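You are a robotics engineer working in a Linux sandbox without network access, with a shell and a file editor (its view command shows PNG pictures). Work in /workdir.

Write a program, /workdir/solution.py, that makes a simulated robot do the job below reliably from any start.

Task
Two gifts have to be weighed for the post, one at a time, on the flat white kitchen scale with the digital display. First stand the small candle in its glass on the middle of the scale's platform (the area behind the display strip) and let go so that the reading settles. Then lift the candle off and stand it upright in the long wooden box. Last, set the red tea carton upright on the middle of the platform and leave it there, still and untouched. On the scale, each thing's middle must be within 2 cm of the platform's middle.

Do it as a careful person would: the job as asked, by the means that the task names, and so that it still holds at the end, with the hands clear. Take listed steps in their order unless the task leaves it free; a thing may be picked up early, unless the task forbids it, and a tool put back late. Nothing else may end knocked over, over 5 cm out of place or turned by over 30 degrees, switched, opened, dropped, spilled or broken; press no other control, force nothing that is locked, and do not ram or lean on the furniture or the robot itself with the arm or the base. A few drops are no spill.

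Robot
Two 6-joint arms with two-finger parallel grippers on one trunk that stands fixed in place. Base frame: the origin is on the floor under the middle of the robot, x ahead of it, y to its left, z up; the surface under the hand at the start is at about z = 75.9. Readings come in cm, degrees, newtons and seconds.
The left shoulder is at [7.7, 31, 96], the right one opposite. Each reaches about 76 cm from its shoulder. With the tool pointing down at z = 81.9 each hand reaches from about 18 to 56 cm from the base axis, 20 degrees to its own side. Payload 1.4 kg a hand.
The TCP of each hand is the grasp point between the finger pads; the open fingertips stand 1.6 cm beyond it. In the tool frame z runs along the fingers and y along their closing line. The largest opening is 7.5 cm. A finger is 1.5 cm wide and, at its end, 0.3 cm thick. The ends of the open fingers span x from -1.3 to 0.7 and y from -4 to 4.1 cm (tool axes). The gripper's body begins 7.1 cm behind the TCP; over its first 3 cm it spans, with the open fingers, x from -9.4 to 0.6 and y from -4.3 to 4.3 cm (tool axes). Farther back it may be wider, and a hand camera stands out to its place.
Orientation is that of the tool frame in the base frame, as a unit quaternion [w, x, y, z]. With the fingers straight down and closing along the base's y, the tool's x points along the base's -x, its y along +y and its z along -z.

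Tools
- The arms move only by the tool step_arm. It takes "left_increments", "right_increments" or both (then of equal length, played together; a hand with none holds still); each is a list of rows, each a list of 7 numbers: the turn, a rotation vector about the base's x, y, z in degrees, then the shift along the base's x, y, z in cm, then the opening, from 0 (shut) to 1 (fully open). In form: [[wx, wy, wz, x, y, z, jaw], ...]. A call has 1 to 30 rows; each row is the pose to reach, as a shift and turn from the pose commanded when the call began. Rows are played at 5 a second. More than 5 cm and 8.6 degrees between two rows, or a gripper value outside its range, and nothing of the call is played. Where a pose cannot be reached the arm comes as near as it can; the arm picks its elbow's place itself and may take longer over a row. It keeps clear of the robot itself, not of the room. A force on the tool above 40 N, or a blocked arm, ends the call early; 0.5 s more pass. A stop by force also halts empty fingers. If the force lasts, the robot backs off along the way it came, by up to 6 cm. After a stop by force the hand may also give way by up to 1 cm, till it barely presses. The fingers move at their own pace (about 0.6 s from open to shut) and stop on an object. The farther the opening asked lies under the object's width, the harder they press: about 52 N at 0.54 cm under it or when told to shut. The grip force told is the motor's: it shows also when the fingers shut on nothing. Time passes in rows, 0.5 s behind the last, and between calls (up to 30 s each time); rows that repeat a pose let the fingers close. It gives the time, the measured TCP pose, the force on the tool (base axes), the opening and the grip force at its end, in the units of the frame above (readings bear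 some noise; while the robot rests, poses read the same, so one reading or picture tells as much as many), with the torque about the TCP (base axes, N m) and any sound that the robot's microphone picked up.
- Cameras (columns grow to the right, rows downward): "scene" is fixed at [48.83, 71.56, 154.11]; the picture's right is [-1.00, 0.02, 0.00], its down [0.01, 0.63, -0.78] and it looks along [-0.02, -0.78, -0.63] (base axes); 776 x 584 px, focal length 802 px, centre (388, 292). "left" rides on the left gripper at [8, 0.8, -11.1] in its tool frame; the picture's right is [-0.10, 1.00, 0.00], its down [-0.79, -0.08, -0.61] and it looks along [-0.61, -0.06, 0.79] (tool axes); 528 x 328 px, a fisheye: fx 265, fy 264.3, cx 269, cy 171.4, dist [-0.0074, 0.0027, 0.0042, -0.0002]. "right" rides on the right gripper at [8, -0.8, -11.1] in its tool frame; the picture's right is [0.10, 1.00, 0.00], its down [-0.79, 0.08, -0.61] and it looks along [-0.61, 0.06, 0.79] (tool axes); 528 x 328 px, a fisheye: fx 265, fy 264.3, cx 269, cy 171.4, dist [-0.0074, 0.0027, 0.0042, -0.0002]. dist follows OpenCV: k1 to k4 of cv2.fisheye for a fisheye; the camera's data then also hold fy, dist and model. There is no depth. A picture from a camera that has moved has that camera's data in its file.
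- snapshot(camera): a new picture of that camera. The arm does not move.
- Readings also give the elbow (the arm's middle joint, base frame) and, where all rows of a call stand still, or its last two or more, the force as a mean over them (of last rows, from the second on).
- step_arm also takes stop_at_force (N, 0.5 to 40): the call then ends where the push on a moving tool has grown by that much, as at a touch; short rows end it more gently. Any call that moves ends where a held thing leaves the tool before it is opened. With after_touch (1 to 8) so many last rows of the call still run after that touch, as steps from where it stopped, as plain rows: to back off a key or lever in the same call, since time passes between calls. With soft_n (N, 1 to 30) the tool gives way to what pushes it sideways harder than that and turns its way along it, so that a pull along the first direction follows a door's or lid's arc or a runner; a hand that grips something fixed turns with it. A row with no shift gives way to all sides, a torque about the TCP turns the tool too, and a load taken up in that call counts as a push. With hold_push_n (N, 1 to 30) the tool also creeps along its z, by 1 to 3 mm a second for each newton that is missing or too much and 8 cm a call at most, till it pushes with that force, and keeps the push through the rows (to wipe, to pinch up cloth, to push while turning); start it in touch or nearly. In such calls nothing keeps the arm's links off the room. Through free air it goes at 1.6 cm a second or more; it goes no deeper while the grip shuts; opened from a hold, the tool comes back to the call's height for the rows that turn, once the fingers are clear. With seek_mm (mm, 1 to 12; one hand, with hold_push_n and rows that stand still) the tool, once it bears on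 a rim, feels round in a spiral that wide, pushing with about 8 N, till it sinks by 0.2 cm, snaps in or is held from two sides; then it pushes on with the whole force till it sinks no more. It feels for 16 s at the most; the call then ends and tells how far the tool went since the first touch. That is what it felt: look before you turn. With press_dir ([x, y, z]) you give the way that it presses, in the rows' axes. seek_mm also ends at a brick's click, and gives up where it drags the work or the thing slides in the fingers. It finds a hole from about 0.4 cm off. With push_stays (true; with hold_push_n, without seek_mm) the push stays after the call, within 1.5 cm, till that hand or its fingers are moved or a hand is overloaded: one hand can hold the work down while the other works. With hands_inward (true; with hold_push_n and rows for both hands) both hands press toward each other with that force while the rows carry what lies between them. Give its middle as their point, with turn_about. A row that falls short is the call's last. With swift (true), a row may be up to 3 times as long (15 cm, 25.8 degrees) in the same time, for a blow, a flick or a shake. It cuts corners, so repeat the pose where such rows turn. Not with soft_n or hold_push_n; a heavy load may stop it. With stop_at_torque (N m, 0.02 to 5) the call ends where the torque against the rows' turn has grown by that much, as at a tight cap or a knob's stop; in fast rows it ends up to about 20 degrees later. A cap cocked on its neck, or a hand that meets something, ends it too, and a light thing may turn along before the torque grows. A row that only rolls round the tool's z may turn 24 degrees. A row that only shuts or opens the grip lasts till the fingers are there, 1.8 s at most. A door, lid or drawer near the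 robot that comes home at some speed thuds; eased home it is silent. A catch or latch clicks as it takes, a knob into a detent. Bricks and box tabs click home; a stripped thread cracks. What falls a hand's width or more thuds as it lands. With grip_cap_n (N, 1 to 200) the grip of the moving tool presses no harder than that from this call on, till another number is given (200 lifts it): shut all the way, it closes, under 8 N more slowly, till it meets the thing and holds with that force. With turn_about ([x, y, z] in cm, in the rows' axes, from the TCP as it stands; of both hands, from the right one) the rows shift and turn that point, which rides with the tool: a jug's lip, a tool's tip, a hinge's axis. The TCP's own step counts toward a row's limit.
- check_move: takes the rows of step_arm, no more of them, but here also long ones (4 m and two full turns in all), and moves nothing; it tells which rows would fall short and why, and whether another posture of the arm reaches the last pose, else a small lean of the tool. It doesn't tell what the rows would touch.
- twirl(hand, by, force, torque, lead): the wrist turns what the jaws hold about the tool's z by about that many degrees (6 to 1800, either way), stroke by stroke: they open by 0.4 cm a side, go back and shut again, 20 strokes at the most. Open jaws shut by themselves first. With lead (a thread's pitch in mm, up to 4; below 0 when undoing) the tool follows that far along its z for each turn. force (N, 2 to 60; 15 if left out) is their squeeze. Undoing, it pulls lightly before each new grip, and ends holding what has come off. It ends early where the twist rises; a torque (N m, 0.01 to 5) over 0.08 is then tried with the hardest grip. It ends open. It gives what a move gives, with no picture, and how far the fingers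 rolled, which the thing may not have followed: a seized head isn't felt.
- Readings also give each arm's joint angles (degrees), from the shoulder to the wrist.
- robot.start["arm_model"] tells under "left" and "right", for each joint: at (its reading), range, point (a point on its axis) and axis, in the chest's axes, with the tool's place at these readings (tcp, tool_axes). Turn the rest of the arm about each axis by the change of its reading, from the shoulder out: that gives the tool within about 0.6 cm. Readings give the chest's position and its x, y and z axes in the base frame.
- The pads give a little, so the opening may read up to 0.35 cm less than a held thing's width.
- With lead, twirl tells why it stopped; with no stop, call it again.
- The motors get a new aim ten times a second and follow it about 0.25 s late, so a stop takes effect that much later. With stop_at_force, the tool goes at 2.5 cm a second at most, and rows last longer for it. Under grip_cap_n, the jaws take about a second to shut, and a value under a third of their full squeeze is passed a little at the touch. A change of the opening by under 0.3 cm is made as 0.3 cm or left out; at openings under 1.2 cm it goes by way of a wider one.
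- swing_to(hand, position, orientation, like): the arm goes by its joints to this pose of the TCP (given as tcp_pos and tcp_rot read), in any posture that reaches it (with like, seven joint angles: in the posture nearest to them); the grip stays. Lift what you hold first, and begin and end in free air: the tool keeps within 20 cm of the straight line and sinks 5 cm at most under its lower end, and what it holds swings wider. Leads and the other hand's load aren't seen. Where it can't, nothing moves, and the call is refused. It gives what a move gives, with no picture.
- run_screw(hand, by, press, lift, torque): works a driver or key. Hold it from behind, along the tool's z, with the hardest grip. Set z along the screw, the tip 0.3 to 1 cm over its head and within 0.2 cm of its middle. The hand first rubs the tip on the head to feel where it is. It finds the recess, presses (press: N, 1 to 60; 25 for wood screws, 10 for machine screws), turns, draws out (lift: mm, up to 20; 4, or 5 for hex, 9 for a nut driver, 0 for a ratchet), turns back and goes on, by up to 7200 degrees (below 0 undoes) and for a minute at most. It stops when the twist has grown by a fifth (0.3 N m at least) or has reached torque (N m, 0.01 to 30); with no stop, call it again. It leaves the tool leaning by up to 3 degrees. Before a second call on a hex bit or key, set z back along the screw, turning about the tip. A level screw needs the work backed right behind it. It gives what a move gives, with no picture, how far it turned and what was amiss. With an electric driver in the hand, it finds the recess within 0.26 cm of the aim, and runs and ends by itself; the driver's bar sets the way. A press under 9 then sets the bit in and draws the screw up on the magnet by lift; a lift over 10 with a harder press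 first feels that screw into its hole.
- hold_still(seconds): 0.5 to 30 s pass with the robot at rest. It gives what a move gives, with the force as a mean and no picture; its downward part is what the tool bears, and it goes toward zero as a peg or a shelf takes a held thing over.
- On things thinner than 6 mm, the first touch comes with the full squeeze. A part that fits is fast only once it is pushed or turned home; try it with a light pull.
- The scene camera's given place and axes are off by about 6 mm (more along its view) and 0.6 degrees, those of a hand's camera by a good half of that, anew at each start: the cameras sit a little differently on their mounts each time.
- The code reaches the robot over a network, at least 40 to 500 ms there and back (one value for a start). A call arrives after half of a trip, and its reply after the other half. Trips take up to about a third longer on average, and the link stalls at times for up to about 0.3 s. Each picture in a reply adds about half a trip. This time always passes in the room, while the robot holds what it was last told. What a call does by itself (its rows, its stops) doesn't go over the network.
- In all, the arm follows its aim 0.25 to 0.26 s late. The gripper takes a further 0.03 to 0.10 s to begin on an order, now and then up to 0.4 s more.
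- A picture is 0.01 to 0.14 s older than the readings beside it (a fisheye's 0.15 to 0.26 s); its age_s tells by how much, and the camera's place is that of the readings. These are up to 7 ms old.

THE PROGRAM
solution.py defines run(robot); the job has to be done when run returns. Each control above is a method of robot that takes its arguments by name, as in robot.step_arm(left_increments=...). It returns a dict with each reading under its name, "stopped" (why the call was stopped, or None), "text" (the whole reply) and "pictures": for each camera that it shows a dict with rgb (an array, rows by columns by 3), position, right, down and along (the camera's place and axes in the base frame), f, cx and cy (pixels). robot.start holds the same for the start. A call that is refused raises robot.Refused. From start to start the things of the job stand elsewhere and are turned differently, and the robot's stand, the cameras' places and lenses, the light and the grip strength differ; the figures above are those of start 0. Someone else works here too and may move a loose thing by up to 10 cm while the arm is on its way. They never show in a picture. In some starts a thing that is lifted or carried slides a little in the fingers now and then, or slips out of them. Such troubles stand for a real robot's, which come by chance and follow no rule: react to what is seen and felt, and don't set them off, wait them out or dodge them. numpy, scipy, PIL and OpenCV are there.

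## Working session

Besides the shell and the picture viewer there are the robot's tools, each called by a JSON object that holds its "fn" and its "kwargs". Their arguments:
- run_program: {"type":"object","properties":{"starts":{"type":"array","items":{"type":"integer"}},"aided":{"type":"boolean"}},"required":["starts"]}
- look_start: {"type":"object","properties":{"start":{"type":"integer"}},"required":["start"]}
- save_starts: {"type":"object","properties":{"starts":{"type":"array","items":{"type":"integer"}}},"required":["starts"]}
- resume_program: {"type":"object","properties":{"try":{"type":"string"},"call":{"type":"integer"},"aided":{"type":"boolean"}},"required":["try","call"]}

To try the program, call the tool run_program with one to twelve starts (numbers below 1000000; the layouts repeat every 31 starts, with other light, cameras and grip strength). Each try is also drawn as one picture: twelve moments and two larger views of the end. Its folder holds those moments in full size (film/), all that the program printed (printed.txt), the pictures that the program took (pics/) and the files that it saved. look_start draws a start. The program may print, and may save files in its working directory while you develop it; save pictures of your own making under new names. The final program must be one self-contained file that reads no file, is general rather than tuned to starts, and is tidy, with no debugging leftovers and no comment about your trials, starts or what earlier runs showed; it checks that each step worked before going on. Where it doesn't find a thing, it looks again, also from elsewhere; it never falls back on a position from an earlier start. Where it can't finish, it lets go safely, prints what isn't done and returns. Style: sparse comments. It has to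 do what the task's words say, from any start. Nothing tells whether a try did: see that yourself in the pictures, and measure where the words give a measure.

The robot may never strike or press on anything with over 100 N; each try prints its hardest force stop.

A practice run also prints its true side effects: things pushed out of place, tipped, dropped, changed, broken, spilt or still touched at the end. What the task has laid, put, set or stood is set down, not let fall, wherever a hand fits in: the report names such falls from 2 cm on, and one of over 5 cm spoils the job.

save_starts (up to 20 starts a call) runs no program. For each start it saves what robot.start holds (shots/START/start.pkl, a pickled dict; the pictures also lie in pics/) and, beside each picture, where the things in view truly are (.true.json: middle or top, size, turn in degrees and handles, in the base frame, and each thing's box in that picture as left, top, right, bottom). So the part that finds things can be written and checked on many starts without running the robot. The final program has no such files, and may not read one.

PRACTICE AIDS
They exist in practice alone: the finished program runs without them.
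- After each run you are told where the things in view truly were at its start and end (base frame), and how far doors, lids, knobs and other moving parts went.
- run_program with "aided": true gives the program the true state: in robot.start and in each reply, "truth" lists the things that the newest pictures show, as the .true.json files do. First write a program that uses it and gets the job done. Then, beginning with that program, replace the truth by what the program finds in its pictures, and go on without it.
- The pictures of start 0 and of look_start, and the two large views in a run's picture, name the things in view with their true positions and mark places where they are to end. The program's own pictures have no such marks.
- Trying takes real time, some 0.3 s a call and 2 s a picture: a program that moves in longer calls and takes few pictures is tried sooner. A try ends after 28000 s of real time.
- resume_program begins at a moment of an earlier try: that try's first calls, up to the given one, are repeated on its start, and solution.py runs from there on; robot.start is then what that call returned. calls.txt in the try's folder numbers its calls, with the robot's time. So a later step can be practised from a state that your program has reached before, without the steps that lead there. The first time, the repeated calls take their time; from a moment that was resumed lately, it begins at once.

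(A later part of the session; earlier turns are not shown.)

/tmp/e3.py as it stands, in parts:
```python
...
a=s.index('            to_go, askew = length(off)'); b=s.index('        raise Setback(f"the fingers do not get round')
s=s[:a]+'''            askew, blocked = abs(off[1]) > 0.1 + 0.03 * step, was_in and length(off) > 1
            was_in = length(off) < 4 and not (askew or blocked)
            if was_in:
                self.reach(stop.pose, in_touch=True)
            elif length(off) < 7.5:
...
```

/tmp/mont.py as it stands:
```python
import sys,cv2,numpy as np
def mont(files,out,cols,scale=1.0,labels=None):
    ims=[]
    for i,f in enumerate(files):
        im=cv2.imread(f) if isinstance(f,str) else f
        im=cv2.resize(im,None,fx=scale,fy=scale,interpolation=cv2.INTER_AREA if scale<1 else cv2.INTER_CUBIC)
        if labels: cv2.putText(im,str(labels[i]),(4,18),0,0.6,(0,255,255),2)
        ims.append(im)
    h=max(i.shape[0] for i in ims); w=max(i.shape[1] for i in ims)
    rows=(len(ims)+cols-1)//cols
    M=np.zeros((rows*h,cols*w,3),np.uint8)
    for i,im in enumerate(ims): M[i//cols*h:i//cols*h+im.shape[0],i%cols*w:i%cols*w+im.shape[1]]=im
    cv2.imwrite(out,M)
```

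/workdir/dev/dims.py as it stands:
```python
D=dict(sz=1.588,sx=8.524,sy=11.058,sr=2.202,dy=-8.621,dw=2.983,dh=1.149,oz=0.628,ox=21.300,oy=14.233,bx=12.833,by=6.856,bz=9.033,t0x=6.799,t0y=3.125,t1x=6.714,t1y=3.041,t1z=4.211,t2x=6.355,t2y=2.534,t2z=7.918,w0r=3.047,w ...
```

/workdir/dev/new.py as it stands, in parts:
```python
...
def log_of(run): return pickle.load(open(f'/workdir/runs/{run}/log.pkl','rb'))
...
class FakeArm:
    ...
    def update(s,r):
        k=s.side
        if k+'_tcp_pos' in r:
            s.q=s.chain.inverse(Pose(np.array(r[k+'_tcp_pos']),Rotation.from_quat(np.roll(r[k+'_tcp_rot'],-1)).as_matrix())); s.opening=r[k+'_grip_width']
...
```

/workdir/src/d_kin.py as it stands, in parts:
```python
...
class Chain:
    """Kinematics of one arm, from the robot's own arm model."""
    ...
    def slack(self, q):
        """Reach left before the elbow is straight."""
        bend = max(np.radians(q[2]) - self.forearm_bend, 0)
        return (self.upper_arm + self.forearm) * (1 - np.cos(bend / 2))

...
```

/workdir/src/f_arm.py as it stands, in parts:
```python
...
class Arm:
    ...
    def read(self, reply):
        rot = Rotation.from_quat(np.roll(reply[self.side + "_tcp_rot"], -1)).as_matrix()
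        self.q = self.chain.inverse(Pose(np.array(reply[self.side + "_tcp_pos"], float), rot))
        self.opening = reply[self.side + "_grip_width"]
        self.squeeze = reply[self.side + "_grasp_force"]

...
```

```bash
cd /workdir; grep -vE "routes|^(left|right|chest)" runs/011_start17/dev.txt | cut -c1-220 | sed -n '45,150p'
```

```text
[20 t76]  view 8 right tray:0.67/0.2 lamp:0.72/0.1 napkin:0.75/0.4 candle:0.60/1.0
[20 t76]     scale true [55.83  3.57 76.9 ] tilt 0 err [-0.15  0.18 -0.  ] yaw -1.0 
[20 t76]     carton true [41.  -9.9 79.9] tilt 0 err [-0.41  0.34  0.01] yaw -1.1 
[20 t76]     candle true [ 71.2 -16.8  80.1] tilt 0 err [-0.87 -0.14 -0.01] yaw 0.0 
[20 t76] off [ 1.49 -0.14  2.61]
[21 t79]   follow right n=6 miss [-0.02  0.18 -0.04] [-1.  1. -1. -1. -1. -1.] [-0.2   0.09 -0.46  0.61 -0.3  -0.41] 7.5
[22 t79]  view 9 right tray:0.69/0.2 lamp:0.71/0.2 napkin:0.77/0.1 candle:0.60/0.9
[22 t79]     scale true [55.83  3.57 76.9 ] tilt 0 err [-0.2   0.16 -0.  ] yaw -1.0 
[22 t79]     carton true [41.  -9.9 79.9] tilt 0 err [-0.47  0.32  0.01] yaw -1.1 
[22 t79]     candle true [ 71.2 -16.7  80.1] tilt 0 err [-0.97 -0.29 -0.01] yaw 0.0 
[22 t79] off [ 0.1  -0.21  0.02]
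[24 t84]   follow right n=6 miss [-0.32  0.05 -1.  ] [ 1. -1.  1.  1.  1.  1.] [-0.12 -0.49 -0.76  0.26 -0.17 -0.43] 6.88
[26 t84]  view 10 right tray:0.67/0.2 lamp:0.70/0.2 second:0.52/0.4 napkin:0.73/0.1 candle:0.62/0.7
[26 t84]  view 11 scene scale:0.83/1.0 box:0.73/0.7 carton:0.71/1.0 tray:0.56/0.6 lamp:0.74/0.6 napkin:0.62/1.0 candle:0.72/0.5
[26 t84]     scale true [55.83  3.57 76.9 ] tilt 0 err [-0.26  0.14 -0.  ] yaw -1.0 
[26 t84]     carton true [41.  -9.9 79.9] tilt 0 err [-0.53  0.33  0.01] yaw -1.0 
[26 t84]     candle true [ 70.6 -16.7  81.2] tilt 1 err [-0.93 -0.1   0.14] yaw 0.0 [ 0.13 -0.95 -0.43 -0.15  0.13  0.27]
[27 t92]   follow right n=15 miss [-0.13  0.02 -0.36] [ 1. -1. -1.  1.  1.  1.] [ 0.02 -0.46  0.53 -0.94  0.34 -0.31] 6.88
[29 t92]  view 12 right scale:0.66/0.3 box:0.71/0.9 tray:0.67/0.4 lamp:0.66/0.6 napkin:0.58/0.8 candle:0.48/0.8
[29 t92]  view 13 scene scale:0.82/0.9 box:0.73/0.7 carton:0.62/0.3 tray:0.57/0.6 lamp:0.66/1.0 shaker:0.90/0.9 second:0.88/1.0 napkin:0.59/1.0 candle:0.57/0.5
[29 t92]     scale true [55.83  3.57 76.9 ] tilt 0 err [-0.41 -0.01 -0.  ] yaw -1.0 
[29 t92]     box true [70.6 30.8 80.5] tilt 0 err [-0.05 -0.13  0.01] yaw -1.5 
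[29 t92]     carton true [41.  -9.9 79.9] tilt 0 err [-0.65  0.17  0.02] yaw -0.9 
[29 t92]     candle true [57.6  2.  83.5] tilt 2 err [-0.89  0.06  0.07] yaw 0.0 [ 0.27 -1.18 -0.66 -0.18  0.19  0.29]
[30 t96]   follow right n=5 miss [-0.09 -0.11 -0.25] [ 1.  1.  1. -1.  1.  1.] [ 0.08 -0.27  0.4  -0.95  0.14 -0.31] 6.88
[31 t98]   follow right n=4 miss [-0.04 -0.09  0.18] [ 1.  1.  1. -1.  1. -1.] [ 0.01  0.34 -0.23 -0.12 -0.19 -0.14] 6.88
[31 t98] down 0.5 [-0.03 -0.09 -0.31]
[32 t100]   follow right n=3 miss [0.09 0.01 0.76] [ 0.  1.  1. -1. -1. -1.] [-0.    0.81 -0.1  -0.08 -0.17  0.15] 6.88
[32 t100] down 1.1 [ 0.12  0.03 -0.35]
[34 t105]   follow right n=12 miss [ 0.1  -0.03  0.18] [ 1. -1.  1.  1.  1.  1.] [ 0.06  0.28 -0.37  0.69 -0.1   0.18] 7.5
[36 t105]  view 14 right scale:0.77/0.6 box:0.66/1.0 tray:0.70/0.5 lamp:0.79/0.6 shaker:0.71/0.6 second:0.77/1.0 napkin:0.53/0.7 candle:0.62/1.0
[36 t105]  view 15 scene scale:0.82/1.0 box:0.73/0.7 carton:0.54/0.4 tray:0.61/0.8 lamp:0.65/1.0 shaker:0.90/0.9 second:0.88/1.0 napkin:0.59/1.0 candle:0.66/1.0
[36 t105]     scale true [55.83  3.57 76.9 ] tilt 0 err [-0.51 -0.03  0.  ] yaw -1.2 
[36 t105]     box true [70.6 30.8 80.5] tilt 0 err [-0.13 -0.18  0.01] yaw -1.4 
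[36 t105]     carton true [41.  -9.9 79.9] tilt 0 err [-0.69  0.09  0.02] yaw -1.0 
[36 t105]     candle true [57.8  2.2 81.1] tilt 0 err [-0.66 -0.01  0.01] yaw 0.0 
[37 t113] plan candle (np.float64(6.593770481953705), Grasp(side='left', yaw=np.float64(-28.548239226600835), pitch=55, hold=(5.2, 0), slope=35))
[38 t129]   follow right n=24 miss [-0.22  0.1   0.01] [-1. -1.  1.  1. -1. -1.] [ 0.12  0.66 -0.58  0.17 -0.19  0.2 ] 7.5
[39 t135]   follow left n=21 miss [-0.22 -0.07 -0.39] [ 1.  1.  1. -1. -1. -1.] [ 0.01 -0.31 -0.38  0.34  0.64  0.35] 7.5
[41 t135]  view 16 left scale:0.59/0.4 box:0.67/0.4 carton:0.74/0.6 tray:0.50/0.4 lamp:0.64/0.5 shaker:0.88/0.4 second:0.84/1.0 napkin:0.61/0.7 candle:0.69/1.0
[41 t135]  view 17 scene scale:0.82/0.9 box:0.73/0.7 carton:0.73/0.3 tray:0.63/0.8 lamp:0.66/1.0 shaker:0.90/1.0 second:0.88/1.0 napkin:0.58/1.0 candle:0.66/1.0
[41 t135]     scale true [55.83  3.57 76.9 ] tilt 0 err [-0.18 -0.26  0.01] yaw -1.4 
[41 t135]     box true [70.6 30.8 80.5] tilt 0 err [ 0.29 -0.51 -0.  ] yaw -1.6 
[41 t135]     carton true [41.  -9.9 79.9] tilt 0 err [-0.46 -0.05  0.03] yaw -1.1 
[41 t135]     candle true [57.8  2.2 81.1] tilt 0 err [-0.25 -0.35  0.02] yaw 0.0 
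[41 t135] off [-2.   -0.12 10.75]
[42 t140]   follow left n=9 miss [-0.08 -0.   -0.06] [ 1.  1. -1.  1.  1.  1.] [-0.06 -0.    0.03 -0.29 -0.05  0.18] 7.5
[43 t140]  view 18 left scale:0.54/0.3 box:0.71/0.3 carton:0.70/0.3 tray:0.46/0.4 lamp:0.62/0.5 second:0.83/1.0 napkin:0.63/0.6 candle:0.67/1.0
[43 t140]     scale true [55.83  3.57 76.9 ] tilt 0 err [-0.08 -0.34  0.01] yaw -1.7 
[43 t140]     box true [70.6 30.8 80.5] tilt 0 err [ 0.41 -0.61 -0.  ] yaw -1.5 
[43 t140]     carton true [41.  -9.9 79.9] tilt 0 err [-0.37 -0.09  0.03] yaw -1.3 
[43 t140]     candle true [57.8  2.2 81.1] tilt 0 err [-0.14 -0.47  0.02] yaw 0.0 
[43 t140] off [-0.53 -0.01  5.97]
[44 t143]   follow left n=6 miss [-0.09  0.12 -0.04] [-1.  1. -1.  1. -1.  1.] [ 0.12  0.12 -0.14 -0.26  0.17  0.15] 7.5
[45 t143]  view 19 left scale:0.58/0.3 box:0.66/0.3 carton:0.72/0.2 tray:0.53/0.4 lamp:0.64/0.5 second:0.73/1.0 napkin:0.62/0.4 candle:0.67/1.0
[45 t143]     scale true [55.83  3.57 76.9 ] tilt 0 err [-0.03 -0.38  0.01] yaw -1.7 
[45 t143]     box true [70.6 30.8 80.5] tilt 0 err [ 0.45 -0.66 -0.  ] yaw -1.7 
[45 t143]     carton true [41.  -9.9 79.9] tilt 0 err [-0.31 -0.12  0.03] yaw -1.1 
[45 t143]     candle true [57.8  2.2 81.1] tilt 0 err [-0.09 -0.45  0.02] yaw 0.0 
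[45 t143] off [-0.33  0.16  3.03]
[46 t146]   follow left n=6 miss [ 0.07 -0.15  0.12] [-1.  1. -1.  1.  1.  1.] [-0.15 -0.03  0.17  0.11 -0.21 -0.02] 7.5
[47 t146]  view 20 left scale:0.61/0.3 box:0.71/0.2 tray:0.55/0.4 lamp:0.62/0.5 second:0.64/1.0 napkin:0.63/0.1 candle:0.59/0.9
[47 t146]     scale true [55.83  3.57 76.9 ] tilt 0 err [ 0.01 -0.44  0.02] yaw -1.4 
[47 t146]     box true [70.6 30.8 80.5] tilt 0 err [ 0.52 -0.72 -0.01] yaw -1.5 
[47 t146]     carton true [41.  -9.9 79.9] tilt 0 err [-0.27 -0.16  0.03] yaw -1.2 
[47 t146]     candle true [57.8  2.2 81.1] tilt 0 err [ 0.01 -0.49  0.02] yaw 0.0 
[47 t146] off [-0.01  0.12 -0.03]
[49 t151]   follow left n=5 miss [-0.02  0.05 -0.36] [-0. -1.  1.  1.  0.  0.] [ 0.04 -0.49  0.39 -0.51  0.11 -0.06] 6.79
[51 t151]  view 21 left scale:0.65/0.3 box:0.72/0.2 carton:0.73/0.1 tray:0.56/0.4 lamp:0.64/0.5 second:0.69/1.0 candle:0.66/0.8
[51 t151]  view 22 scene scale:0.82/0.8 box:0.73/0.7 carton:0.74/0.1 tray:0.62/0.8 lamp:0.66/1.0 shaker:0.90/1.0 second:0.88/1.0 napkin:0.58/1.0 candle:0.65/0.3
[51 t151]     scale true [55.83  3.57 76.9 ] tilt 0 err [ 0.05 -0.44  0.02] yaw -1.4 
[51 t151]     box true [70.6 30.8 80.5] tilt 0 err [ 0.54 -0.72 -0.01] yaw -1.7 
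[51 t151]     carton true [41.  -9.9 79.9] tilt 0 err [-0.26 -0.2   0.03] yaw -1.2 
[51 t151]     candle true [56.9  2.5 82.7] tilt 1 err [-0.   -0.38  0.06] yaw 0.0 [-0.24  0.39  0.41 -0.01 -0.06 -0.08]
[52 t159]   follow left n=19 miss [-0.42 -0.1  -2.9 ] [-1.  1. -1.  1. -1. -1.] [-0.11 -3.78  2.26 -2.19 -0.34 -0.24] 6.66
[54 t159]  view 23 left scale:0.70/0.2 tray:0.50/0.3 lamp:0.66/0.9 shaker:0.84/0.7 second:0.74/1.0 napkin:0.55/0.5 candle:0.51/0.8
[54 t159]  view 24 scene scale:0.86/0.4 box:0.69/0.3 carton:0.69/1.0 tray:0.63/0.8 lamp:0.68/1.0 shaker:0.89/1.0 second:0.86/1.0 napkin:0.62/1.0
[54 t159]     scale true [55.83  3.57 76.9 ] tilt 0 err [-0.08 -0.34  0.02] yaw -1.4 
[54 t159]     box true [70.6 30.8 80.5] tilt 0 err [ 0.4  -0.63 -0.01] yaw -1.6 
[54 t159]     carton true [41.  -9.9 79.9] tilt 0 err [-0.36 -0.08  0.03] yaw -1.2 
[54 t159]     candle true [67.8 29.2 88.7] tilt 1 err [ 1.29 -1.02 -0.15] yaw 0.0 [-0.08  4.21  0.37  0.03  0.05 -0.17]
[55 t166]   follow left n=12 miss [-0.13 -0.14  0.77] [ 1.  1.  1. -1.  1. -1.] [-0.05  1.32 -1.03 -0.03  0.33  0.3 ] 6.66
[56 t167]   follow left n=1 miss [0.14 0.02 0.66] [-1.  1. -1. -0.  0. -0.] [ 0.1   0.37  0.49 -0.39  0.59 -0.03] 6.64
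[57 t168]   follow left n=1 miss [ 0.29 -0.06  0.72] [-0.  1. -1. -0.  0. -0.] [-0.03  0.25  0.93 -0.85  0.52 -0.12] 6.64
[58 t169]   follow left n=1 miss [0.44 0.1  0.7 ] [-1.  1.  1. -0.  0. -0.] [-0.02  0.55  0.04  0.07  0.2  -0.29] 6.64
[59 t171]   follow left n=5 miss [ 0.42 -0.12  1.87] [ 1.  1.  1. -1.  1. -1.] [-0.    1.1   1.47 -1.33  0.63 -0.47] 6.63
[59 t171] down 0.5 [ 0.39 -0.15  1.4 ]
[60 t172] STOPPED time_s: 172.5
stops so far: 1, the hardest at 40 N
stopped in row 1 (left hand): the force on the tool passed its limit at 40 N (the readings are from after the stop); the commanded pose is now the measured one
[60 t172] AGAIN stopped in row 1 (left hand): the force on the tool passed its limit at 40 N (the readings are from after the stop); the commanded pose is now the measured one
[61 t175]   follow left n=7 miss [-0.02  0.01 -0.6 ] [ 0. -1. -1.  1.  0. -1.] [-0.03  0.36 -2.1   1.98 -0.24 -0.05] 7.5
[63 t175]  view 25 left lamp:0.33/0.6
[63 t175]  view 26 scene scale:0.86/0.4 box:0.72/0.3 carton:0.70/1.0 tray:0.64/0.8 lamp:0.69/1.0 shaker:0.89/1.0 second:0.86/1.0 napkin:0.62/1.0
[63 t175]     scale true [55.83  3.57 76.9 ] tilt 0 err [-0.09 -0.34  0.02] yaw -1.4 
[63 t175]     box true [70.6 30.8 80.5] tilt 0 err [ 0.39 -0.64 -0.01] yaw -1.6 
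[63 t175]     carton true [41.  -9.9 79.9] tilt 0 err [-0.37 -0.07  0.02] yaw -1.2 
[63 t175]     candle true [67.6 29.  80. ] tilt 0 err [ 1.7  -1.09  0.  ] yaw 0.0 
[64 t182]   follow left n=14 miss [0.25 0.02 0.19] [ 1. -1.  1.  1.  1.  1.] [-0.02  0.41  0.02  0.7  -0.21 -0.18] 7.5
[66 t182] MOVED candle [ 0.06 68.85 28.06  0.  ] [ 0.4  67.94 28.43  0.  ]
[66 t182]  view 27 left scale:0.77/0.8 box:0.68/0.8 carton:0.72/1.0 tray:0.36/0.5 lamp:0.84/0.9 shaker:0.54/0.6 second:0.58/1.0 napkin:0.62/0.2 candle:0.59/0.4
[66 t182]  view 28 scene scale:0.82/1.0 box:0.73/0.7 carton:0.72/1.0 tray:0.63/0.8 lamp:0.67/1.0 shaker:0.90/1.0 second:0.87/1.0 napkin:0.59/1.0 candle:0.71/1.0
[66 t182]     scale true [55.83  3.57 76.9 ] tilt 0 err [-0.03 -0.4   0.02] yaw -1.3 
[66 t182]     box true [70.6 30.8 80.5] tilt 0 err [ 0.5  -0.72 -0.01] yaw -1.7 
[66 t182]     carton true [41.  -9.9 79.9] tilt 0 err [-0.32 -0.09  0.02] yaw -1.3 
[66 t182]     candle true [67.6 29.  80. ] tilt 0 err [ 0.45 -0.7   0.  ] yaw 0.0 
```

View /workdir/runs/011_start17/film.png

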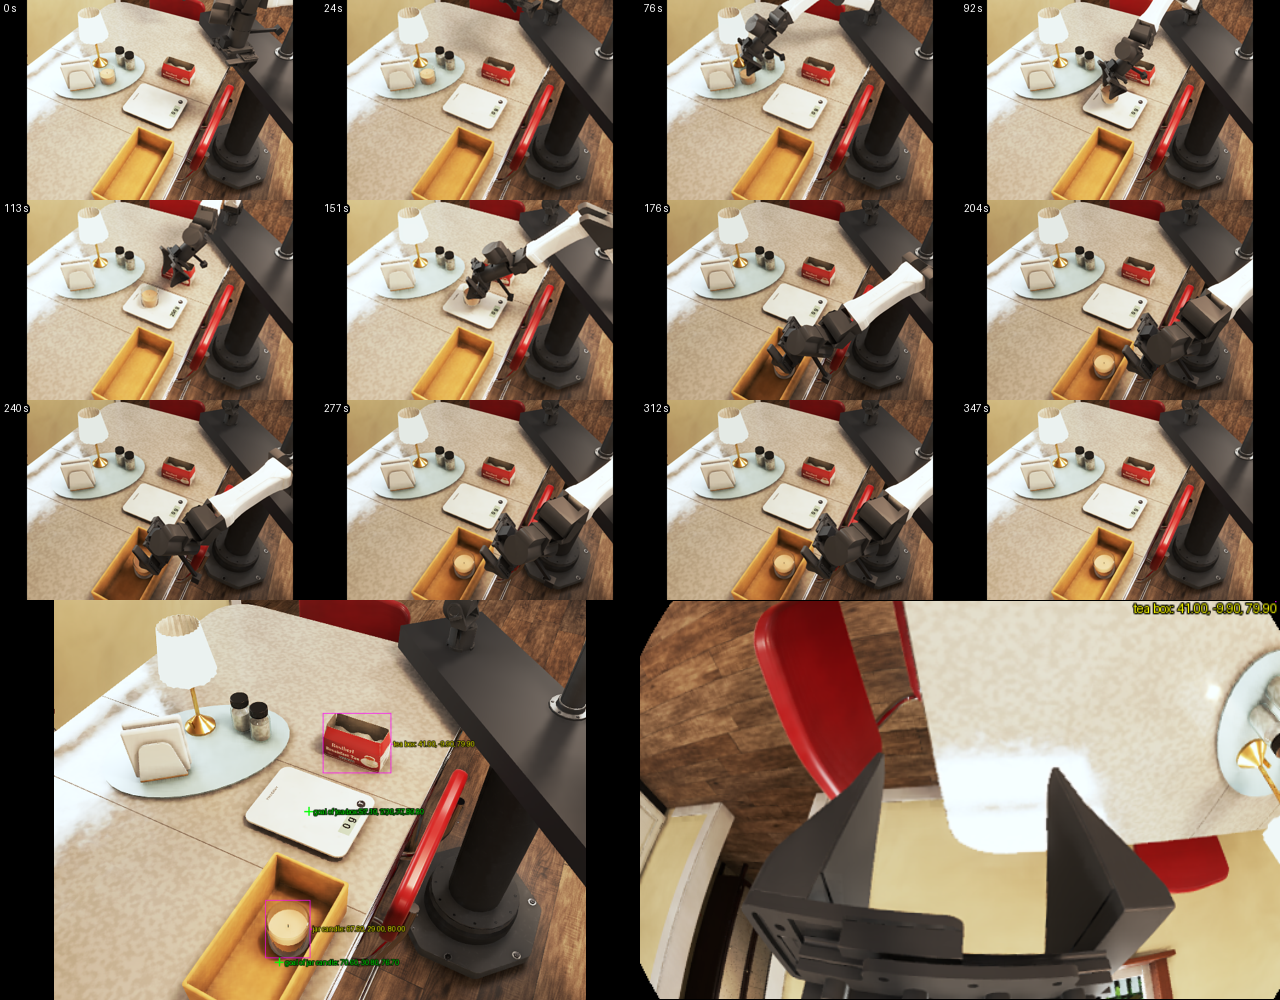

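```bash
cd /workdir; cat dev/tr.py; cat dev/new.py | head -60; python3 - <<'E'
import pickle,numpy as np
np.set_printoptions(precision=2,suppress=True,linewidth=200)
L=pickle.load(open('runs/011_start17/log.pkl','rb'))
for i in range(49,62):
    k,r=L[i]
    if k!='step_arm': continue
    print(i,k,r['time_s'],r['left_tcp_pos'],r['left_joint angles'],r['left_contact_force'],r['left_grip_width'],[x for x in r if x not in L[49][1]])
    rows=np.array(r['kw']['left_increments']); print('   last row',rows[-1], len(rows))
print(np.array(L[52][1]['kw']['left_increments']))
print(L[52][1]['text'])
E
```

```text
exec(open('/workdir/dev/new.py').read())
L=log_of(sys.argv[1]); a,b=int(sys.argv[2]),int(sys.argv[3]); s=sys.argv[4]; n=sys.argv[5]
for i in range(a,b+1):
    k,r=L[i]; t=[t for t in r.get('truth',[]) if NAMES.get(t['name'])==n and 'centre' in t]
    print(i,k[:4],len(r['kw'].get(s+'_increments',[])) if 'kw' in r else '',r.get(s+'_tcp_pos',''),r.get(s+'_grip_width',''),r.get(s+'_grasp_force',''),r.get(s+'_contact_force',''),'|',*[(x['centre'],x['yaw'],x['tilt']) for x in t],(r.get('stopped') or '')[:50],[ (x,r[x]) for x in r if 'sound' in x or 'heard' in x] or '')
import os; os.environ["OMP_NUM_THREADS"]=os.environ["OPENBLAS_NUM_THREADS"]="1"
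import sys,pickle,json,glob,os,time; sys.path.insert(0,'/workdir')
from mont import mont
exec(open('/workdir/dev/dims.py').read())
for _f in sorted(glob.glob('/workdir/src/*.py')): exec(compile(open(_f).read(),_f,'exec'))
np.set_printoptions(precision=2,suppress=True,linewidth=170)
def start_of(s): return pickle.load(open(f'/workdir/shots/{s}/start.pkl','rb'))
def log_of(run): return pickle.load(open(f'/workdir/runs/{run}/log.pkl','rb'))
NAMES={'jar candle':'candle','tea box':'carton','peg box':'box','kitchen scale':'scale','oval tray':'tray','table pepper shaker':'shaker','table salt shaker':'second shaker','battery table lamp':'lamp','napkin holder':'napkins'}
def true_things(truth,complete=True):
    W={}
    for t in truth:
        if t['name'] in NAMES and 'centre' in t: W[NAMES[t['name']]]=np.array([*t['centre'][:2],t['yaw']])
    for t in truth:
        if t['name']=='peg box' and 'top' in t: W.setdefault('box',np.array([*t['top'][:2],t['yaw']]))
        if t['name']=='kitchen scale pan': W.setdefault('scale',np.array([*(np.array(t['top'])-about_z(t['yaw'])@[0,1.8,0])[:2],t['yaw']]))
    if complete:
        c=W['candle']; R=about_z(c[2]+135)[:2,:2]
        for n,p in {'tray':(79.2,10.6,-85),'shaker':(78.3,-3.7,-135),'second shaker':(83.1,-.3,-135),'lamp':(86.3,9.2,-135),'napkins':(73.5,19.1,-95)}.items():
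            W.setdefault(n,np.r_[c[:2]+R@(np.array(p[:2])-[73.3,7.6]),p[2]+c[2]+135])
    return W
def shot_truth(s): return true_things([t for c in ('scene','left','right') for t in json.load(open(f'/workdir/shots/{s}/pics/000_{c}.true.json'))['things']])
class FakeArm:
    def __init__(s,start,side): s.side=side; s.chain=Chain(start,side); s.update(start)
    def update(s,r):
        k=s.side
        if k+'_tcp_pos' in r:
            s.q=s.chain.inverse(Pose(np.array(r[k+'_tcp_pos']),Rotation.from_quat(np.roll(r[k+'_tcp_rot'],-1)).as_matrix())); s.opening=r[k+'_grip_width']
def fake_world(start): return World({k:FakeArm(start,k) for k in SIDES})
def put_truth(w,T,spread=None):
    for n in KINDS:
        if n in T: w.stand(n,upright(T[n][0],T[n][1],0,T[n][2]),STANDING_SPREAD if spread is None else spread)
def draw(w,view,names=None,S=1.5,x=None,mask=True):
    x=w.belief.mean if x is None else x
    im=view.rgb[...,::-1].copy()
    if mask:
        c,_=cv2.findContours(view.free,cv2.RETR_LIST,cv2.CHAIN_APPROX_NONE); cv2.drawContours(im,c,-1,(255,0,255),1)
    im=cv2.resize(im,None,fx=S,fy=S,interpolation=cv2.INTER_CUBIC)
    for t in w.traces(view,names or list(w.things),x):
        for u in (w.projected(view,t,x)[0]+.5)*S-.5: cv2.circle(im,tuple(np.clip(np.round(u*8),-999,99999).astype(int).tolist()),10,(255,0,0),-1,cv2.LINE_AA,3)
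    return im
def views_of(run):
    L=log_of(run); w=fake_world(L[0][1])
    for tag,r in L:
        for a in w.arms.values(): a.update(r)
        for cam,p in r.get('pictures',{}).items():
            if tag!='start': yield w,w.view(cam,p),r
def fmt(rep): return ' '.join(f'{n[:6]}:{m:.2f}/{s:.1f}' for n,(m,s) in rep.items())
def rebuild():
    exec(compile(open('/workdir/src/b_shapes.py').read(),'b','exec'),globals())
def dim_tables(keys):
    out={}
    for k in keys:
        D[k]+=.001; rebuild(); out[k]=(dict(D),SCALE_FACE.copy(),TRAY_EDGE.copy()); D[k]-=.001
    rebuild(); return out
def dim_normal(w,v,names,keys,tabs,reach=2.5,info=0,pull=0):
    global D,SCALE_FACE,TRAY_EDGE
    x,cov=w.belief.mean,w.belief.cov; H=np.zeros((len(keys),)*2); g=np.zeros(len(keys)); C=np.zeros((len(keys),len(x))); base=(D,SCALE_FACE,TRAY_EDGE)
    for t in w.traces(v,names,x):
        pose=w.outlined(v,t.name,x); cam=v.posed(w.camera(v,x))
49 step_arm 151.4 [57.56, 3.25, 83.72] [26.7, 43.8, 0.0, 91.1, -7.0, 87.7, 0.8] [4.5, -2.8, -4.6] 6.79 []
   last row [-2.01 -3.93 -0.04  0.2  -0.13  4.93  0.  ] 6
52 step_arm 159.4 [67.75, 29.29, 88.59] [-8.2, 69.1, 0.0, 28.6, 47.4, 46.7, -36.1] [16.1, 2.0, -2.4] 6.66 []
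   last row [ -0.78  -0.68 -18.73  10.32  26.48   6.27   0.  ] 20
55 step_arm 165.7 [67.59, 28.94, 81.76] [-7.9, 66.4, 0.0, 50.5, 25.7, 46.5, -36.7] [-11.3, -1.8, -0.1] 6.66 []
   last row [  0.32   1.62  -0.21  -0.51  -0.56 -10.59   0.  ] 13
56 step_arm 166.9 [67.86, 29.11, 81.66] [-8.1, 67.4, 0.0, 48.9, 26.2, 46.2, -36.5] [-7.9, -2.5, 0.3] 6.64 []
   last row [-0.03  0.21  0.38  0.03  0.42 -0.38  0.  ] 2
57 step_arm 168.2 [68.01, 29.04, 81.7] [-8.1, 67.8, 0.0, 48.1, 26.5, 46.2, -36.3] [2.6, 0.9, 0.9] 6.64 []
   last row [-0.   -0.06  0.    0.11  0.02 -0.16  0.  ] 2
58 step_arm 169.4 [68.16, 29.2, 81.67] [-8.1, 68.0, 0.0, 48.0, 26.0, 46.4, -36.2] [-4.5, -1.1, 0.1] 6.64 []
   last row [ 0.02 -0.24  0.06  0.16  0.09  0.03  0.  ] 2
59 step_arm 171.4 [68.13, 28.96, 81.56] [-8.0, 67.7, 0.0, 48.9, 24.9, 46.2, -35.8] [-2.1, 0.1, 7.4] 6.63 []
   last row [ 0.35  3.55  0.3  -1.25 -0.34 -3.24  0.  ] 6
60 step_arm 172.5 [68.4, 29.02, 81.68] [-8.1, 68.4, 0.0, 47.7, 25.0, 45.6, -35.9] [-1.7, -0.7, 0.9] 7.5 ['left_mean force', 'right_mean force', 'stops so far', 'stopped in row 1 (left hand)']
   last row [0. 0. 0. 0. 0. 0. 1.] 4
61 step_arm 175.0 [68.39, 29.01, 86.54] [-8.1, 65.0, 0.0, 43.4, 32.5, 45.9, -35.8] [-0.1, 0.4, -2.6] 7.5 ['stops so far']
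   last row [ 0.27 -1.55 -0.09  0.33  0.03  6.62  1.  ] 8
[[ -0.37  -0.75  -0.01   0.49  -0.25   1.27   0.  ]
 [ -0.29  -0.87  -0.99   0.86   0.66   1.62   0.  ]
 [  0.23   0.09  -2.29   1.08   2.76   0.75   0.  ]
 [  0.39   0.47  -3.6    2.15   4.5   -0.16   0.  ]
 [  0.36   0.36  -4.9    2.9    6.37  -0.19   0.  ]
 [  0.32   0.26  -6.11   3.59   8.11   0.06   0.  ]
 [ -0.01  -1.53  -6.85   4.2    9.14   3.43   0.  ]
 [  0.02  -1.6   -7.59   4.55  10.24   5.06   0.  ]
 [  0.04  -1.66  -8.34   4.89  11.33   6.67   0.  ]
 [  0.06  -1.74  -9.21   5.3   12.6    8.09   0.  ]
 [  0.11  -0.04 -10.39   5.88  14.32   6.82   0.  ]
 [  0.01  -0.13 -11.68   6.59  16.17   6.78   0.  ]
 [ -0.1   -0.22 -12.95   7.3   18.03   6.75   0.  ]
 [ -0.22  -0.32 -14.23   7.99  19.88   6.71   0.  ]
 [ -0.36  -0.41 -15.49   8.68  21.73   6.67   0.  ]
 [ -0.51  -0.51 -16.76   9.35  23.58   6.63   0.  ]
 [ -0.66  -0.61 -17.89   9.92  25.24   6.58   0.  ]
 [ -0.76  -0.66 -18.61  10.26  26.29   6.54   0.  ]
 [ -0.78  -0.68 -18.73  10.32  26.48   6.27   0.  ]
 [ -0.78  -0.68 -18.73  10.32  26.48   6.27   0.  ]]
time_s: 159.4
left_tcp_pos: [67.75, 29.29, 88.59]
left_tcp_rot: [0.39, 0.321, 0.834, -0.221]
left_contact_force: [16.1, 2.0, -2.4]
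left_ft_torque: [-0.04, 0.24, 0.04]
left_grip_width: 6.66
left_grasp_force: 36.0
left_joint angles: [-8.2, 69.1, 0.0, 28.6, 47.4, 46.7, -36.1]
left_elbow: [32.4, 33.8, 105.38]
right_tcp_pos: [21.18, -51.97, 102.98]
right_tcp_rot: [0.154, 0.455, 0.873, -0.083]
right_contact_force: [1.5, -1.2, 1.9]
right_ft_torque: [-0.02, 0.02, 0.0]
right_grip_width: 7.5
right_grasp_force: 0.1
right_joint angles: [-55.2, -9.2, 0.0, 101.5, 67.4, 90.3, -0.1]
right_elbow: [4.71, -28.2, 122.11]
left joints allow a turn about the tool's z of: [80.0, 0.0]
chest position: [0.01, 0.01, 96.0]
chest axes: [[1.0, 0.0, -0.0001], [0.0, 1.0, 0.0], [0.0001, 0.0, 1.0]]
```

```bash
cd /workdir; for r in 28 59; do echo == $r; grep -vE "^(left|right|chest)|     (scale|carton) " runs/011_start$r/dev.txt | cut -c1-220 | grep -B22 -A12 "STOPPED"; done
```

```text
== 28
[16 t65]     box true [20.1  9.8 80.5] tilt 0 err [0.66 1.29 0.01] yaw 0.4 
[16 t65]     candle true [69.7 11.  80.1] tilt 0 err [0.67 1.15 0.  ] yaw 0.0 
[16 t65] off [ 0.34  1.44 12.36]
[17 t69]   follow left n=11 miss [-0.16  0.2  -0.02] [-1.  1. -1.  1. -1. -1.] [ 0.02  0.38 -0.82  0.36 -0.32  0.33] 7.51
[18 t69]  view 7 left tray:0.59/0.5 lamp:0.44/0.2 shaker:0.41/1.0 second:0.71/0.5 napkin:0.51/0.8 candle:0.58/1.0
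[18 t69]     box true [20.1  9.8 80.5] tilt 0 err [0.63 1.31 0.01] yaw 0.4 
[18 t69]     candle true [69.7 11.  80.1] tilt 0 err [0.72 1.12 0.  ] yaw 0.0 
[18 t69] off [ 0.04 -0.33  6.24]
[19 t72]   follow left n=7 miss [0.03 0.07 0.09] [-1.  1. -1.  1. -1. -1.] [ 0.05  0.05  0.08 -0.1  -0.16 -0.12] 7.51
[20 t72]  view 8 left tray:0.48/0.4 lamp:0.40/0.1 shaker:0.48/1.0 second:0.70/0.4 napkin:0.51/0.7 candle:0.56/1.0
[20 t72]     box true [20.1  9.8 80.5] tilt 0 err [0.62 1.3  0.01] yaw 0.4 
[20 t72]     candle true [69.7 11.  80.1] tilt 0 err [0.69 1.06 0.  ] yaw 0.0 
[20 t72] off [ 0.1  -0.1   2.99]
[21 t75]   follow left n=6 miss [0.05 0.03 0.04] [-1.  1. -1.  1. -1. -1.] [-0.03 -0.1   0.08  0.2  -0.42 -0.17] 7.51
[22 t75]  view 9 left shaker:0.61/1.0 second:0.71/0.3 napkin:0.47/0.7 candle:0.61/1.0
[22 t75]     candle true [69.7 11.  80.1] tilt 0 err [0.72 1.05 0.01] yaw 0.0 
[22 t75] off [ 0.09 -0.04  0.01]
[24 t79]   follow left n=5 miss [-0.11  0.41 -0.65] [ 1. -1.  1.  1.  1.  1.] [ 0.35 -0.38 -0.24 -0.27  0.19 -0.13] 6.43
[26 t79]  view 10 left tray:0.43/0.3 shaker:0.61/1.0 second:0.73/0.7 napkin:0.50/0.8 candle:0.72/0.9
[26 t79]  view 11 scene scale:0.66/0.3 carton:0.72/0.7 tray:0.71/0.6 lamp:0.39/0.7 second:0.88/0.9 napkin:0.47/1.0 candle:0.60/0.2
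[26 t79]     candle true [68.7 11.3 81.3] tilt 1 err [ 0.91  0.98 -0.04] yaw 0.0 [0.55 3.24 0.31 0.09 0.02 0.06]
[26 t79]   routes [46.52 48.62 45.39 49.52 62.45 48.74 54.59 62.35 53.8 ]
[27 t86] STOPPED time_s: 85.9
stopped in row 8 (left hand): the held thing left the tool; the commanded pose is now the measured one
[27 t86] AGAIN stopped in row 8 (left hand): the held thing left the tool; the commanded pose is now the measured one
[28 t88]   routes [0.33 5.18 5.36 5.18 5.33 5.18 5.36 5.18 5.36 5.18]
[29 t91]   follow left n=12 miss [ 0.01  0.04 -0.  ] [ 1. -1.  1. -1.  1.  1.] [ 0.1   0.1  -0.32  0.42  0.19  0.11] 7.51
[31 t91] MOVED candle [-0.28 68.37  3.22  0.  ] [ 0.59 67.92  7.99  0.  ]
[31 t91]  view 12 left carton:0.81/0.5 tray:0.56/0.2 lamp:0.71/0.4 shaker:0.71/1.0 second:0.82/0.7 napkin:0.59/0.9 candle:0.60/0.6
[31 t91]  view 13 scene scale:0.90/0.2 box:0.68/0.4 carton:0.50/0.1 tray:0.73/0.8 lamp:0.38/0.8 shaker:0.86/1.0 second:0.89/1.0 napkin:0.42/1.0 candle:0.73/1.0
[31 t91]     box true [20.   9.7 80.5] tilt 0 err [0.63 1.08 0.01] yaw -0.1 
[31 t91]     candle true [67.2  6.8 80.1] tilt 0 err [ 0.67  1.16 -0.  ] yaw 0.0 
[31 t91] plan candle (np.float64(0.5336813480955543), Grasp(side='left', yaw=np.float64(-19.491746699355105), pitch=50, hold=(4.4, 0), slope=40))
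[31 t91]   routes [0.57 2.85 2.85 3.15 0.78 2.82 2.82 3.12 1.05 2.7  2.7  3.   1.14 2.91 2.91 3.21]
[32 t98]   follow left n=6 miss [-0.11  0.02  0.2 ] [-1.  1. -1.  1. -1. -1.] [-0.    0.5  -0.51  0.24 -0.09 -0.35] 7.51
== 59
[21 t76]     candle true [73.5  7.9 80.1] tilt 0 err [0.5  0.19 0.  ] yaw 0.0 
[21 t76] plan candle (np.float64(3.9090663089373927), Grasp(side='left', yaw=np.float64(-10.258083342230815), pitch=65, hold=(5.2, 0), slope=25))
[21 t76]   routes [0.63 3.15 3.15 3.42 0.93 3.12 3.12 3.39 1.53 3.06 3.06 3.33 1.32 3.39 3.39 3.66]
[22 t82]   follow left n=6 miss [0.03 0.12 0.06] [-1.  1. -1. -1. -1. -1.] [ 0.1   0.09 -0.16  0.25 -0.08  0.18] 7.51
[24 t82]  view 10 left scale:0.77/0.1 carton:0.66/0.5 tray:0.65/0.2 lamp:0.57/0.5 shaker:0.71/1.0 second:0.55/1.0 napkin:0.60/0.8 candle:0.70/1.0
[24 t82]  view 11 scene scale:0.88/0.2 box:0.51/0.9 carton:0.77/0.7 tray:0.76/0.2 lamp:0.80/0.2 shaker:0.88/1.0 second:0.77/0.4 napkin:0.61/0.7 candle:0.72/0.6
[24 t82]     box true [20.1  9.7 80.5] tilt 0 err [ 0.94  0.58 -0.01] yaw -0.1 
[24 t82]     candle true [73.5  7.9 80.1] tilt 0 err [0.58 0.22 0.01] yaw 0.0 
[24 t82] off [ 0.24  0.22 11.21]
[25 t86]   follow left n=9 miss [-0.05  0.01 -0.  ] [-1.  1. -1.  1. -1.  1.] [ 0.04  0.12 -0.33  0.31  0.13 -0.14] 7.51
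[26 t86]  view 12 left carton:0.63/0.3 tray:0.59/0.2 lamp:0.53/0.4 shaker:0.52/0.5 second:0.63/0.7 napkin:0.59/0.5 candle:0.59/1.0
[26 t86]     box true [20.1  9.7 80.5] tilt 0 err [ 0.93  0.58 -0.01] yaw -0.1 
[26 t86]     candle true [73.5  7.9 80.1] tilt 0 err [0.76 0.23 0.01] yaw 0.0 
[26 t86] off [-0.01  0.21  6.24]
[27 t89]   follow left n=7 miss [ 0.02  0.09 -0.  ] [-1.  1. -1.  1. -1. -1.] [ 0.13 -0.01  0.14 -0.29  0.17 -0.12] 7.51
[28 t89]  view 13 left carton:0.75/0.1 tray:0.59/0.2 lamp:0.48/0.4 shaker:0.53/0.5 napkin:0.61/0.4 candle:0.53/1.0
[28 t89]     candle true [73.5  7.9 80.1] tilt 0 err [0.77 0.31 0.01] yaw 0.0 
[28 t89] off [-0.    0.09  3.04]
[29 t92]   follow left n=6 miss [-0.03 -0.09 -0.06] [-1.  1. -1.  1. -1. -1.] [-0.07 -0.23  0.54 -0.56 -0.12 -0.3 ] 7.51
[30 t92]  view 14 left tray:0.56/0.2 lamp:0.46/0.3 shaker:0.49/0.3 napkin:0.66/0.2 candle:0.53/0.9
[30 t92]     candle true [73.5  7.9 80.1] tilt 0 err [0.8  0.36 0.  ] yaw 0.0 
[30 t92] off [-0.03  0.2   0.01]
[32 t98] STOPPED time_s: 97.5
stopped in row 6 (left hand): the held thing left the tool; the commanded pose is now the measured one
[32 t98] AGAIN stopped in row 6 (left hand): the held thing left the tool; the commanded pose is now the measured one
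[33 t100]   routes [  3.28  43.74   7.38  55.19   8.27  69.9  329.16 297.72]
[34 t104]   follow left n=12 miss [-0.06 -0.09 -0.03] [ 1. -1.  1. -1.  1.  1.] [-0.11  0.02 -0.08  0.01 -0.08  0.05] 7.51
[36 t104] MOVED candle [ 0.11 74.33  8.06  0.  ] [ 0.34 73.42  8.35  0.  ]
[36 t104]  view 15 left carton:0.65/0.3 tray:0.58/0.1 lamp:0.67/0.6 shaker:0.82/1.0 second:0.68/1.0 napkin:0.66/0.5 candle:0.62/0.6
[36 t104]  view 16 scene scale:0.80/0.5 box:0.54/1.0 carton:0.79/0.6 tray:0.77/0.3 lamp:0.80/0.2 shaker:0.88/1.0 second:0.76/0.4 napkin:0.63/0.7 candle:0.71/0.5
[36 t104]     box true [20.   9.6 80.5] tilt 0 err [ 1.    0.52 -0.01] yaw -0.5 
[36 t104]     candle true [72.7  8.  80.1] tilt 0 err [0.55 0.32 0.01] yaw 0.0 
[36 t104] plan candle (np.float64(2.96819835601651), Grasp(side='left', yaw=np.float64(-2.761975540012841), pitch=65, hold=(5.2, 0), slope=40))
[36 t104]   routes [0.21 3.45 3.45 3.51 0.45 3.45 3.45 3.51 0.81 3.36 3.36 3.42 4.65 5.58 5.52 5.64]
[37 t109]   follow left n=4 miss [-0.06  0.06  0.04] [ 1.  1. -1.  1.  1.  1.] [ 0.09  0.22 -0.29  0.08  0.24  0.18] 7.51
```

```bash
cd /workdir; cat mont.py; mkdir -p /tmp/v; python3 - <<'E'
import cv2,numpy as np
ims=[cv2.imread(f'runs/011_start17/v{i:02d}.jpg') for i in (21,23,25,24)]
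ims[3]=cv2.resize(ims[3][250:584,100:640],(792,492))
cv2.imwrite('/tmp/v/a.png',np.vstack([np.hstack(ims[:2]),np.hstack(ims[2:])]))
E
python3 - <<'E'
exec(open('/workdir/dev/new.py').read())
L=log_of('011_start17'); c=Chain(L[0][1],'left'); print(np.degrees(c.forearm_bend),c.upper_arm,c.forearm,c.low,c.high)
for i in (49,52,55,59,61):
    r=L[i][1]; a=FakeArm(L[0][1],'left'); a.update(r); print(i,a.q,r['left_joint angles'],c.slack(a.q))
E
```

```text
import sys,cv2,numpy as np
def mont(files,out,cols,scale=1.0,labels=None):
    ims=[]
    for i,f in enumerate(files):
        im=cv2.imread(f) if isinstance(f,str) else f
        im=cv2.resize(im,None,fx=scale,fy=scale,interpolation=cv2.INTER_AREA if scale<1 else cv2.INTER_CUBIC)
        if labels: cv2.putText(im,str(labels[i]),(4,18),0,0.6,(0,255,255),2)
        ims.append(im)
    h=max(i.shape[0] for i in ims); w=max(i.shape[1] for i in ims)
    rows=(len(ims)+cols-1)//cols
    M=np.zeros((rows*h,cols*w,3),np.uint8)
    for i,im in enumerate(ims): M[i//cols*h:i//cols*h+im.shape[0],i%cols*w:i%cols*w+im.shape[1]]=im
    cv2.imwrite(out,M)
13.771651405378384 26.400880653342426 25.225100594248836 [-148.  -88.    2.  -88.    2. -118.] [173. 118. 175.  88. 178. 118.]
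49 [26.71 43.84 91.19 -7.08 87.69  0.82] [26.7, 43.8, 0.0, 91.1, -7.0, 87.7, 0.8] 11.339713698921951
52 [ -8.19  69.44  27.9   47.87  46.73 -36.12] [-8.2, 69.1, 0.0, 28.6, 47.4, 46.7, -36.1] 0.39191042300928364
55 [ -7.91  66.42  50.52  25.73  46.53 -36.63] [-7.9, 66.4, 0.0, 50.5, 25.7, 46.5, -36.7] 2.631505836582859
59 [ -7.96  67.77  48.83  25.07  46.22 -35.85] [-8.0, 67.7, 0.0, 48.9, 24.9, 46.2, -35.8] 2.3966479465916333
61 [ -8.07  65.04  43.19  32.69  45.77 -35.89] [-8.1, 65.0, 0.0, 43.4, 32.5, 45.9, -35.8] 1.6919624343509103
```

View /tmp/v/a.png

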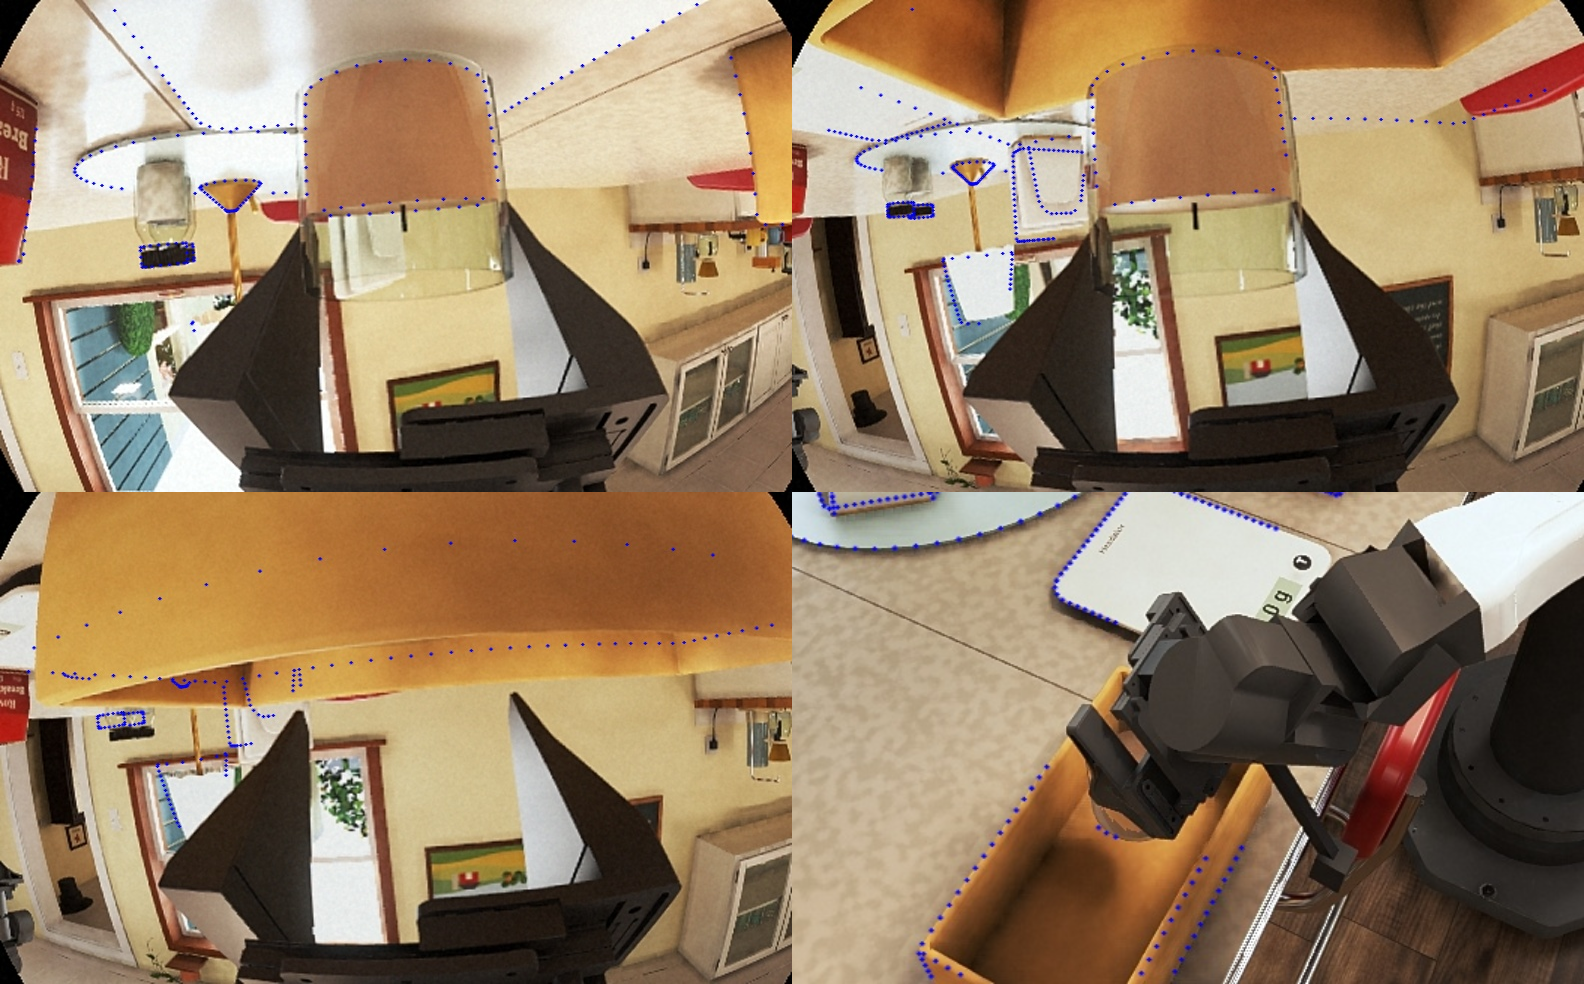

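```bash
cd /workdir; python3 - <<'E'
exec(open('/workdir/dev/new.py').read())
import collections
names=collections.Counter()
for s in range(40):
    for c in ('scene','left','right'):
        for t in json.load(open(f'shots/{s}/pics/000_{c}.true.json'))['things']: names[t['name']]+=1
print(names)
for s in (17,0,28):
  seen=set()
  for c in ('scene','left','right'):
    for t in json.load(open(f'shots/{s}/pics/000_{c}.true.json'))['things']:
        if 'chair' in t['name'] and str(t.get('centre')) not in seen: seen.add(str(t.get('centre'))); print(s,t)
L=log_of('011_start17')
for i in (53,54,62,63): 
    for cam,p in L[i][1]['pictures'].items(): print(i,cam,p['position'],p['along']); cv2.imwrite(f'/tmp/v/p{i}.png',p['rgb'][...,::-1])
mont(['/tmp/v/p54.png','/tmp/v/p63.png'],'/tmp/v/a.png',2,1.0)
E
```

```text
Counter({'peg box': 204, 'jar candle': 120, 'kitchen scale pan': 120, 'tea box': 120, 'kitchen scale tare button': 120, 'kitchen scale': 120, 'wad of napkins': 54, 'table pepper shaker': 51, 'table salt shaker': 45, 'napkin holder': 21, 'battery table lamp': 15, 'oval tray': 12, 'table lamp switch': 9})
53 left [58.99 39.61 89.08] [ 0.66 -0.75  0.03]
54 scene [ 75.27  66.93 154.44] [-0.2  -0.64 -0.74]
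62 left [59.48 39.42 86.1 ] [ 0.65 -0.76  0.07]
63 scene [ 75.27  66.93 154.44] [-0.2  -0.64 -0.74]
```

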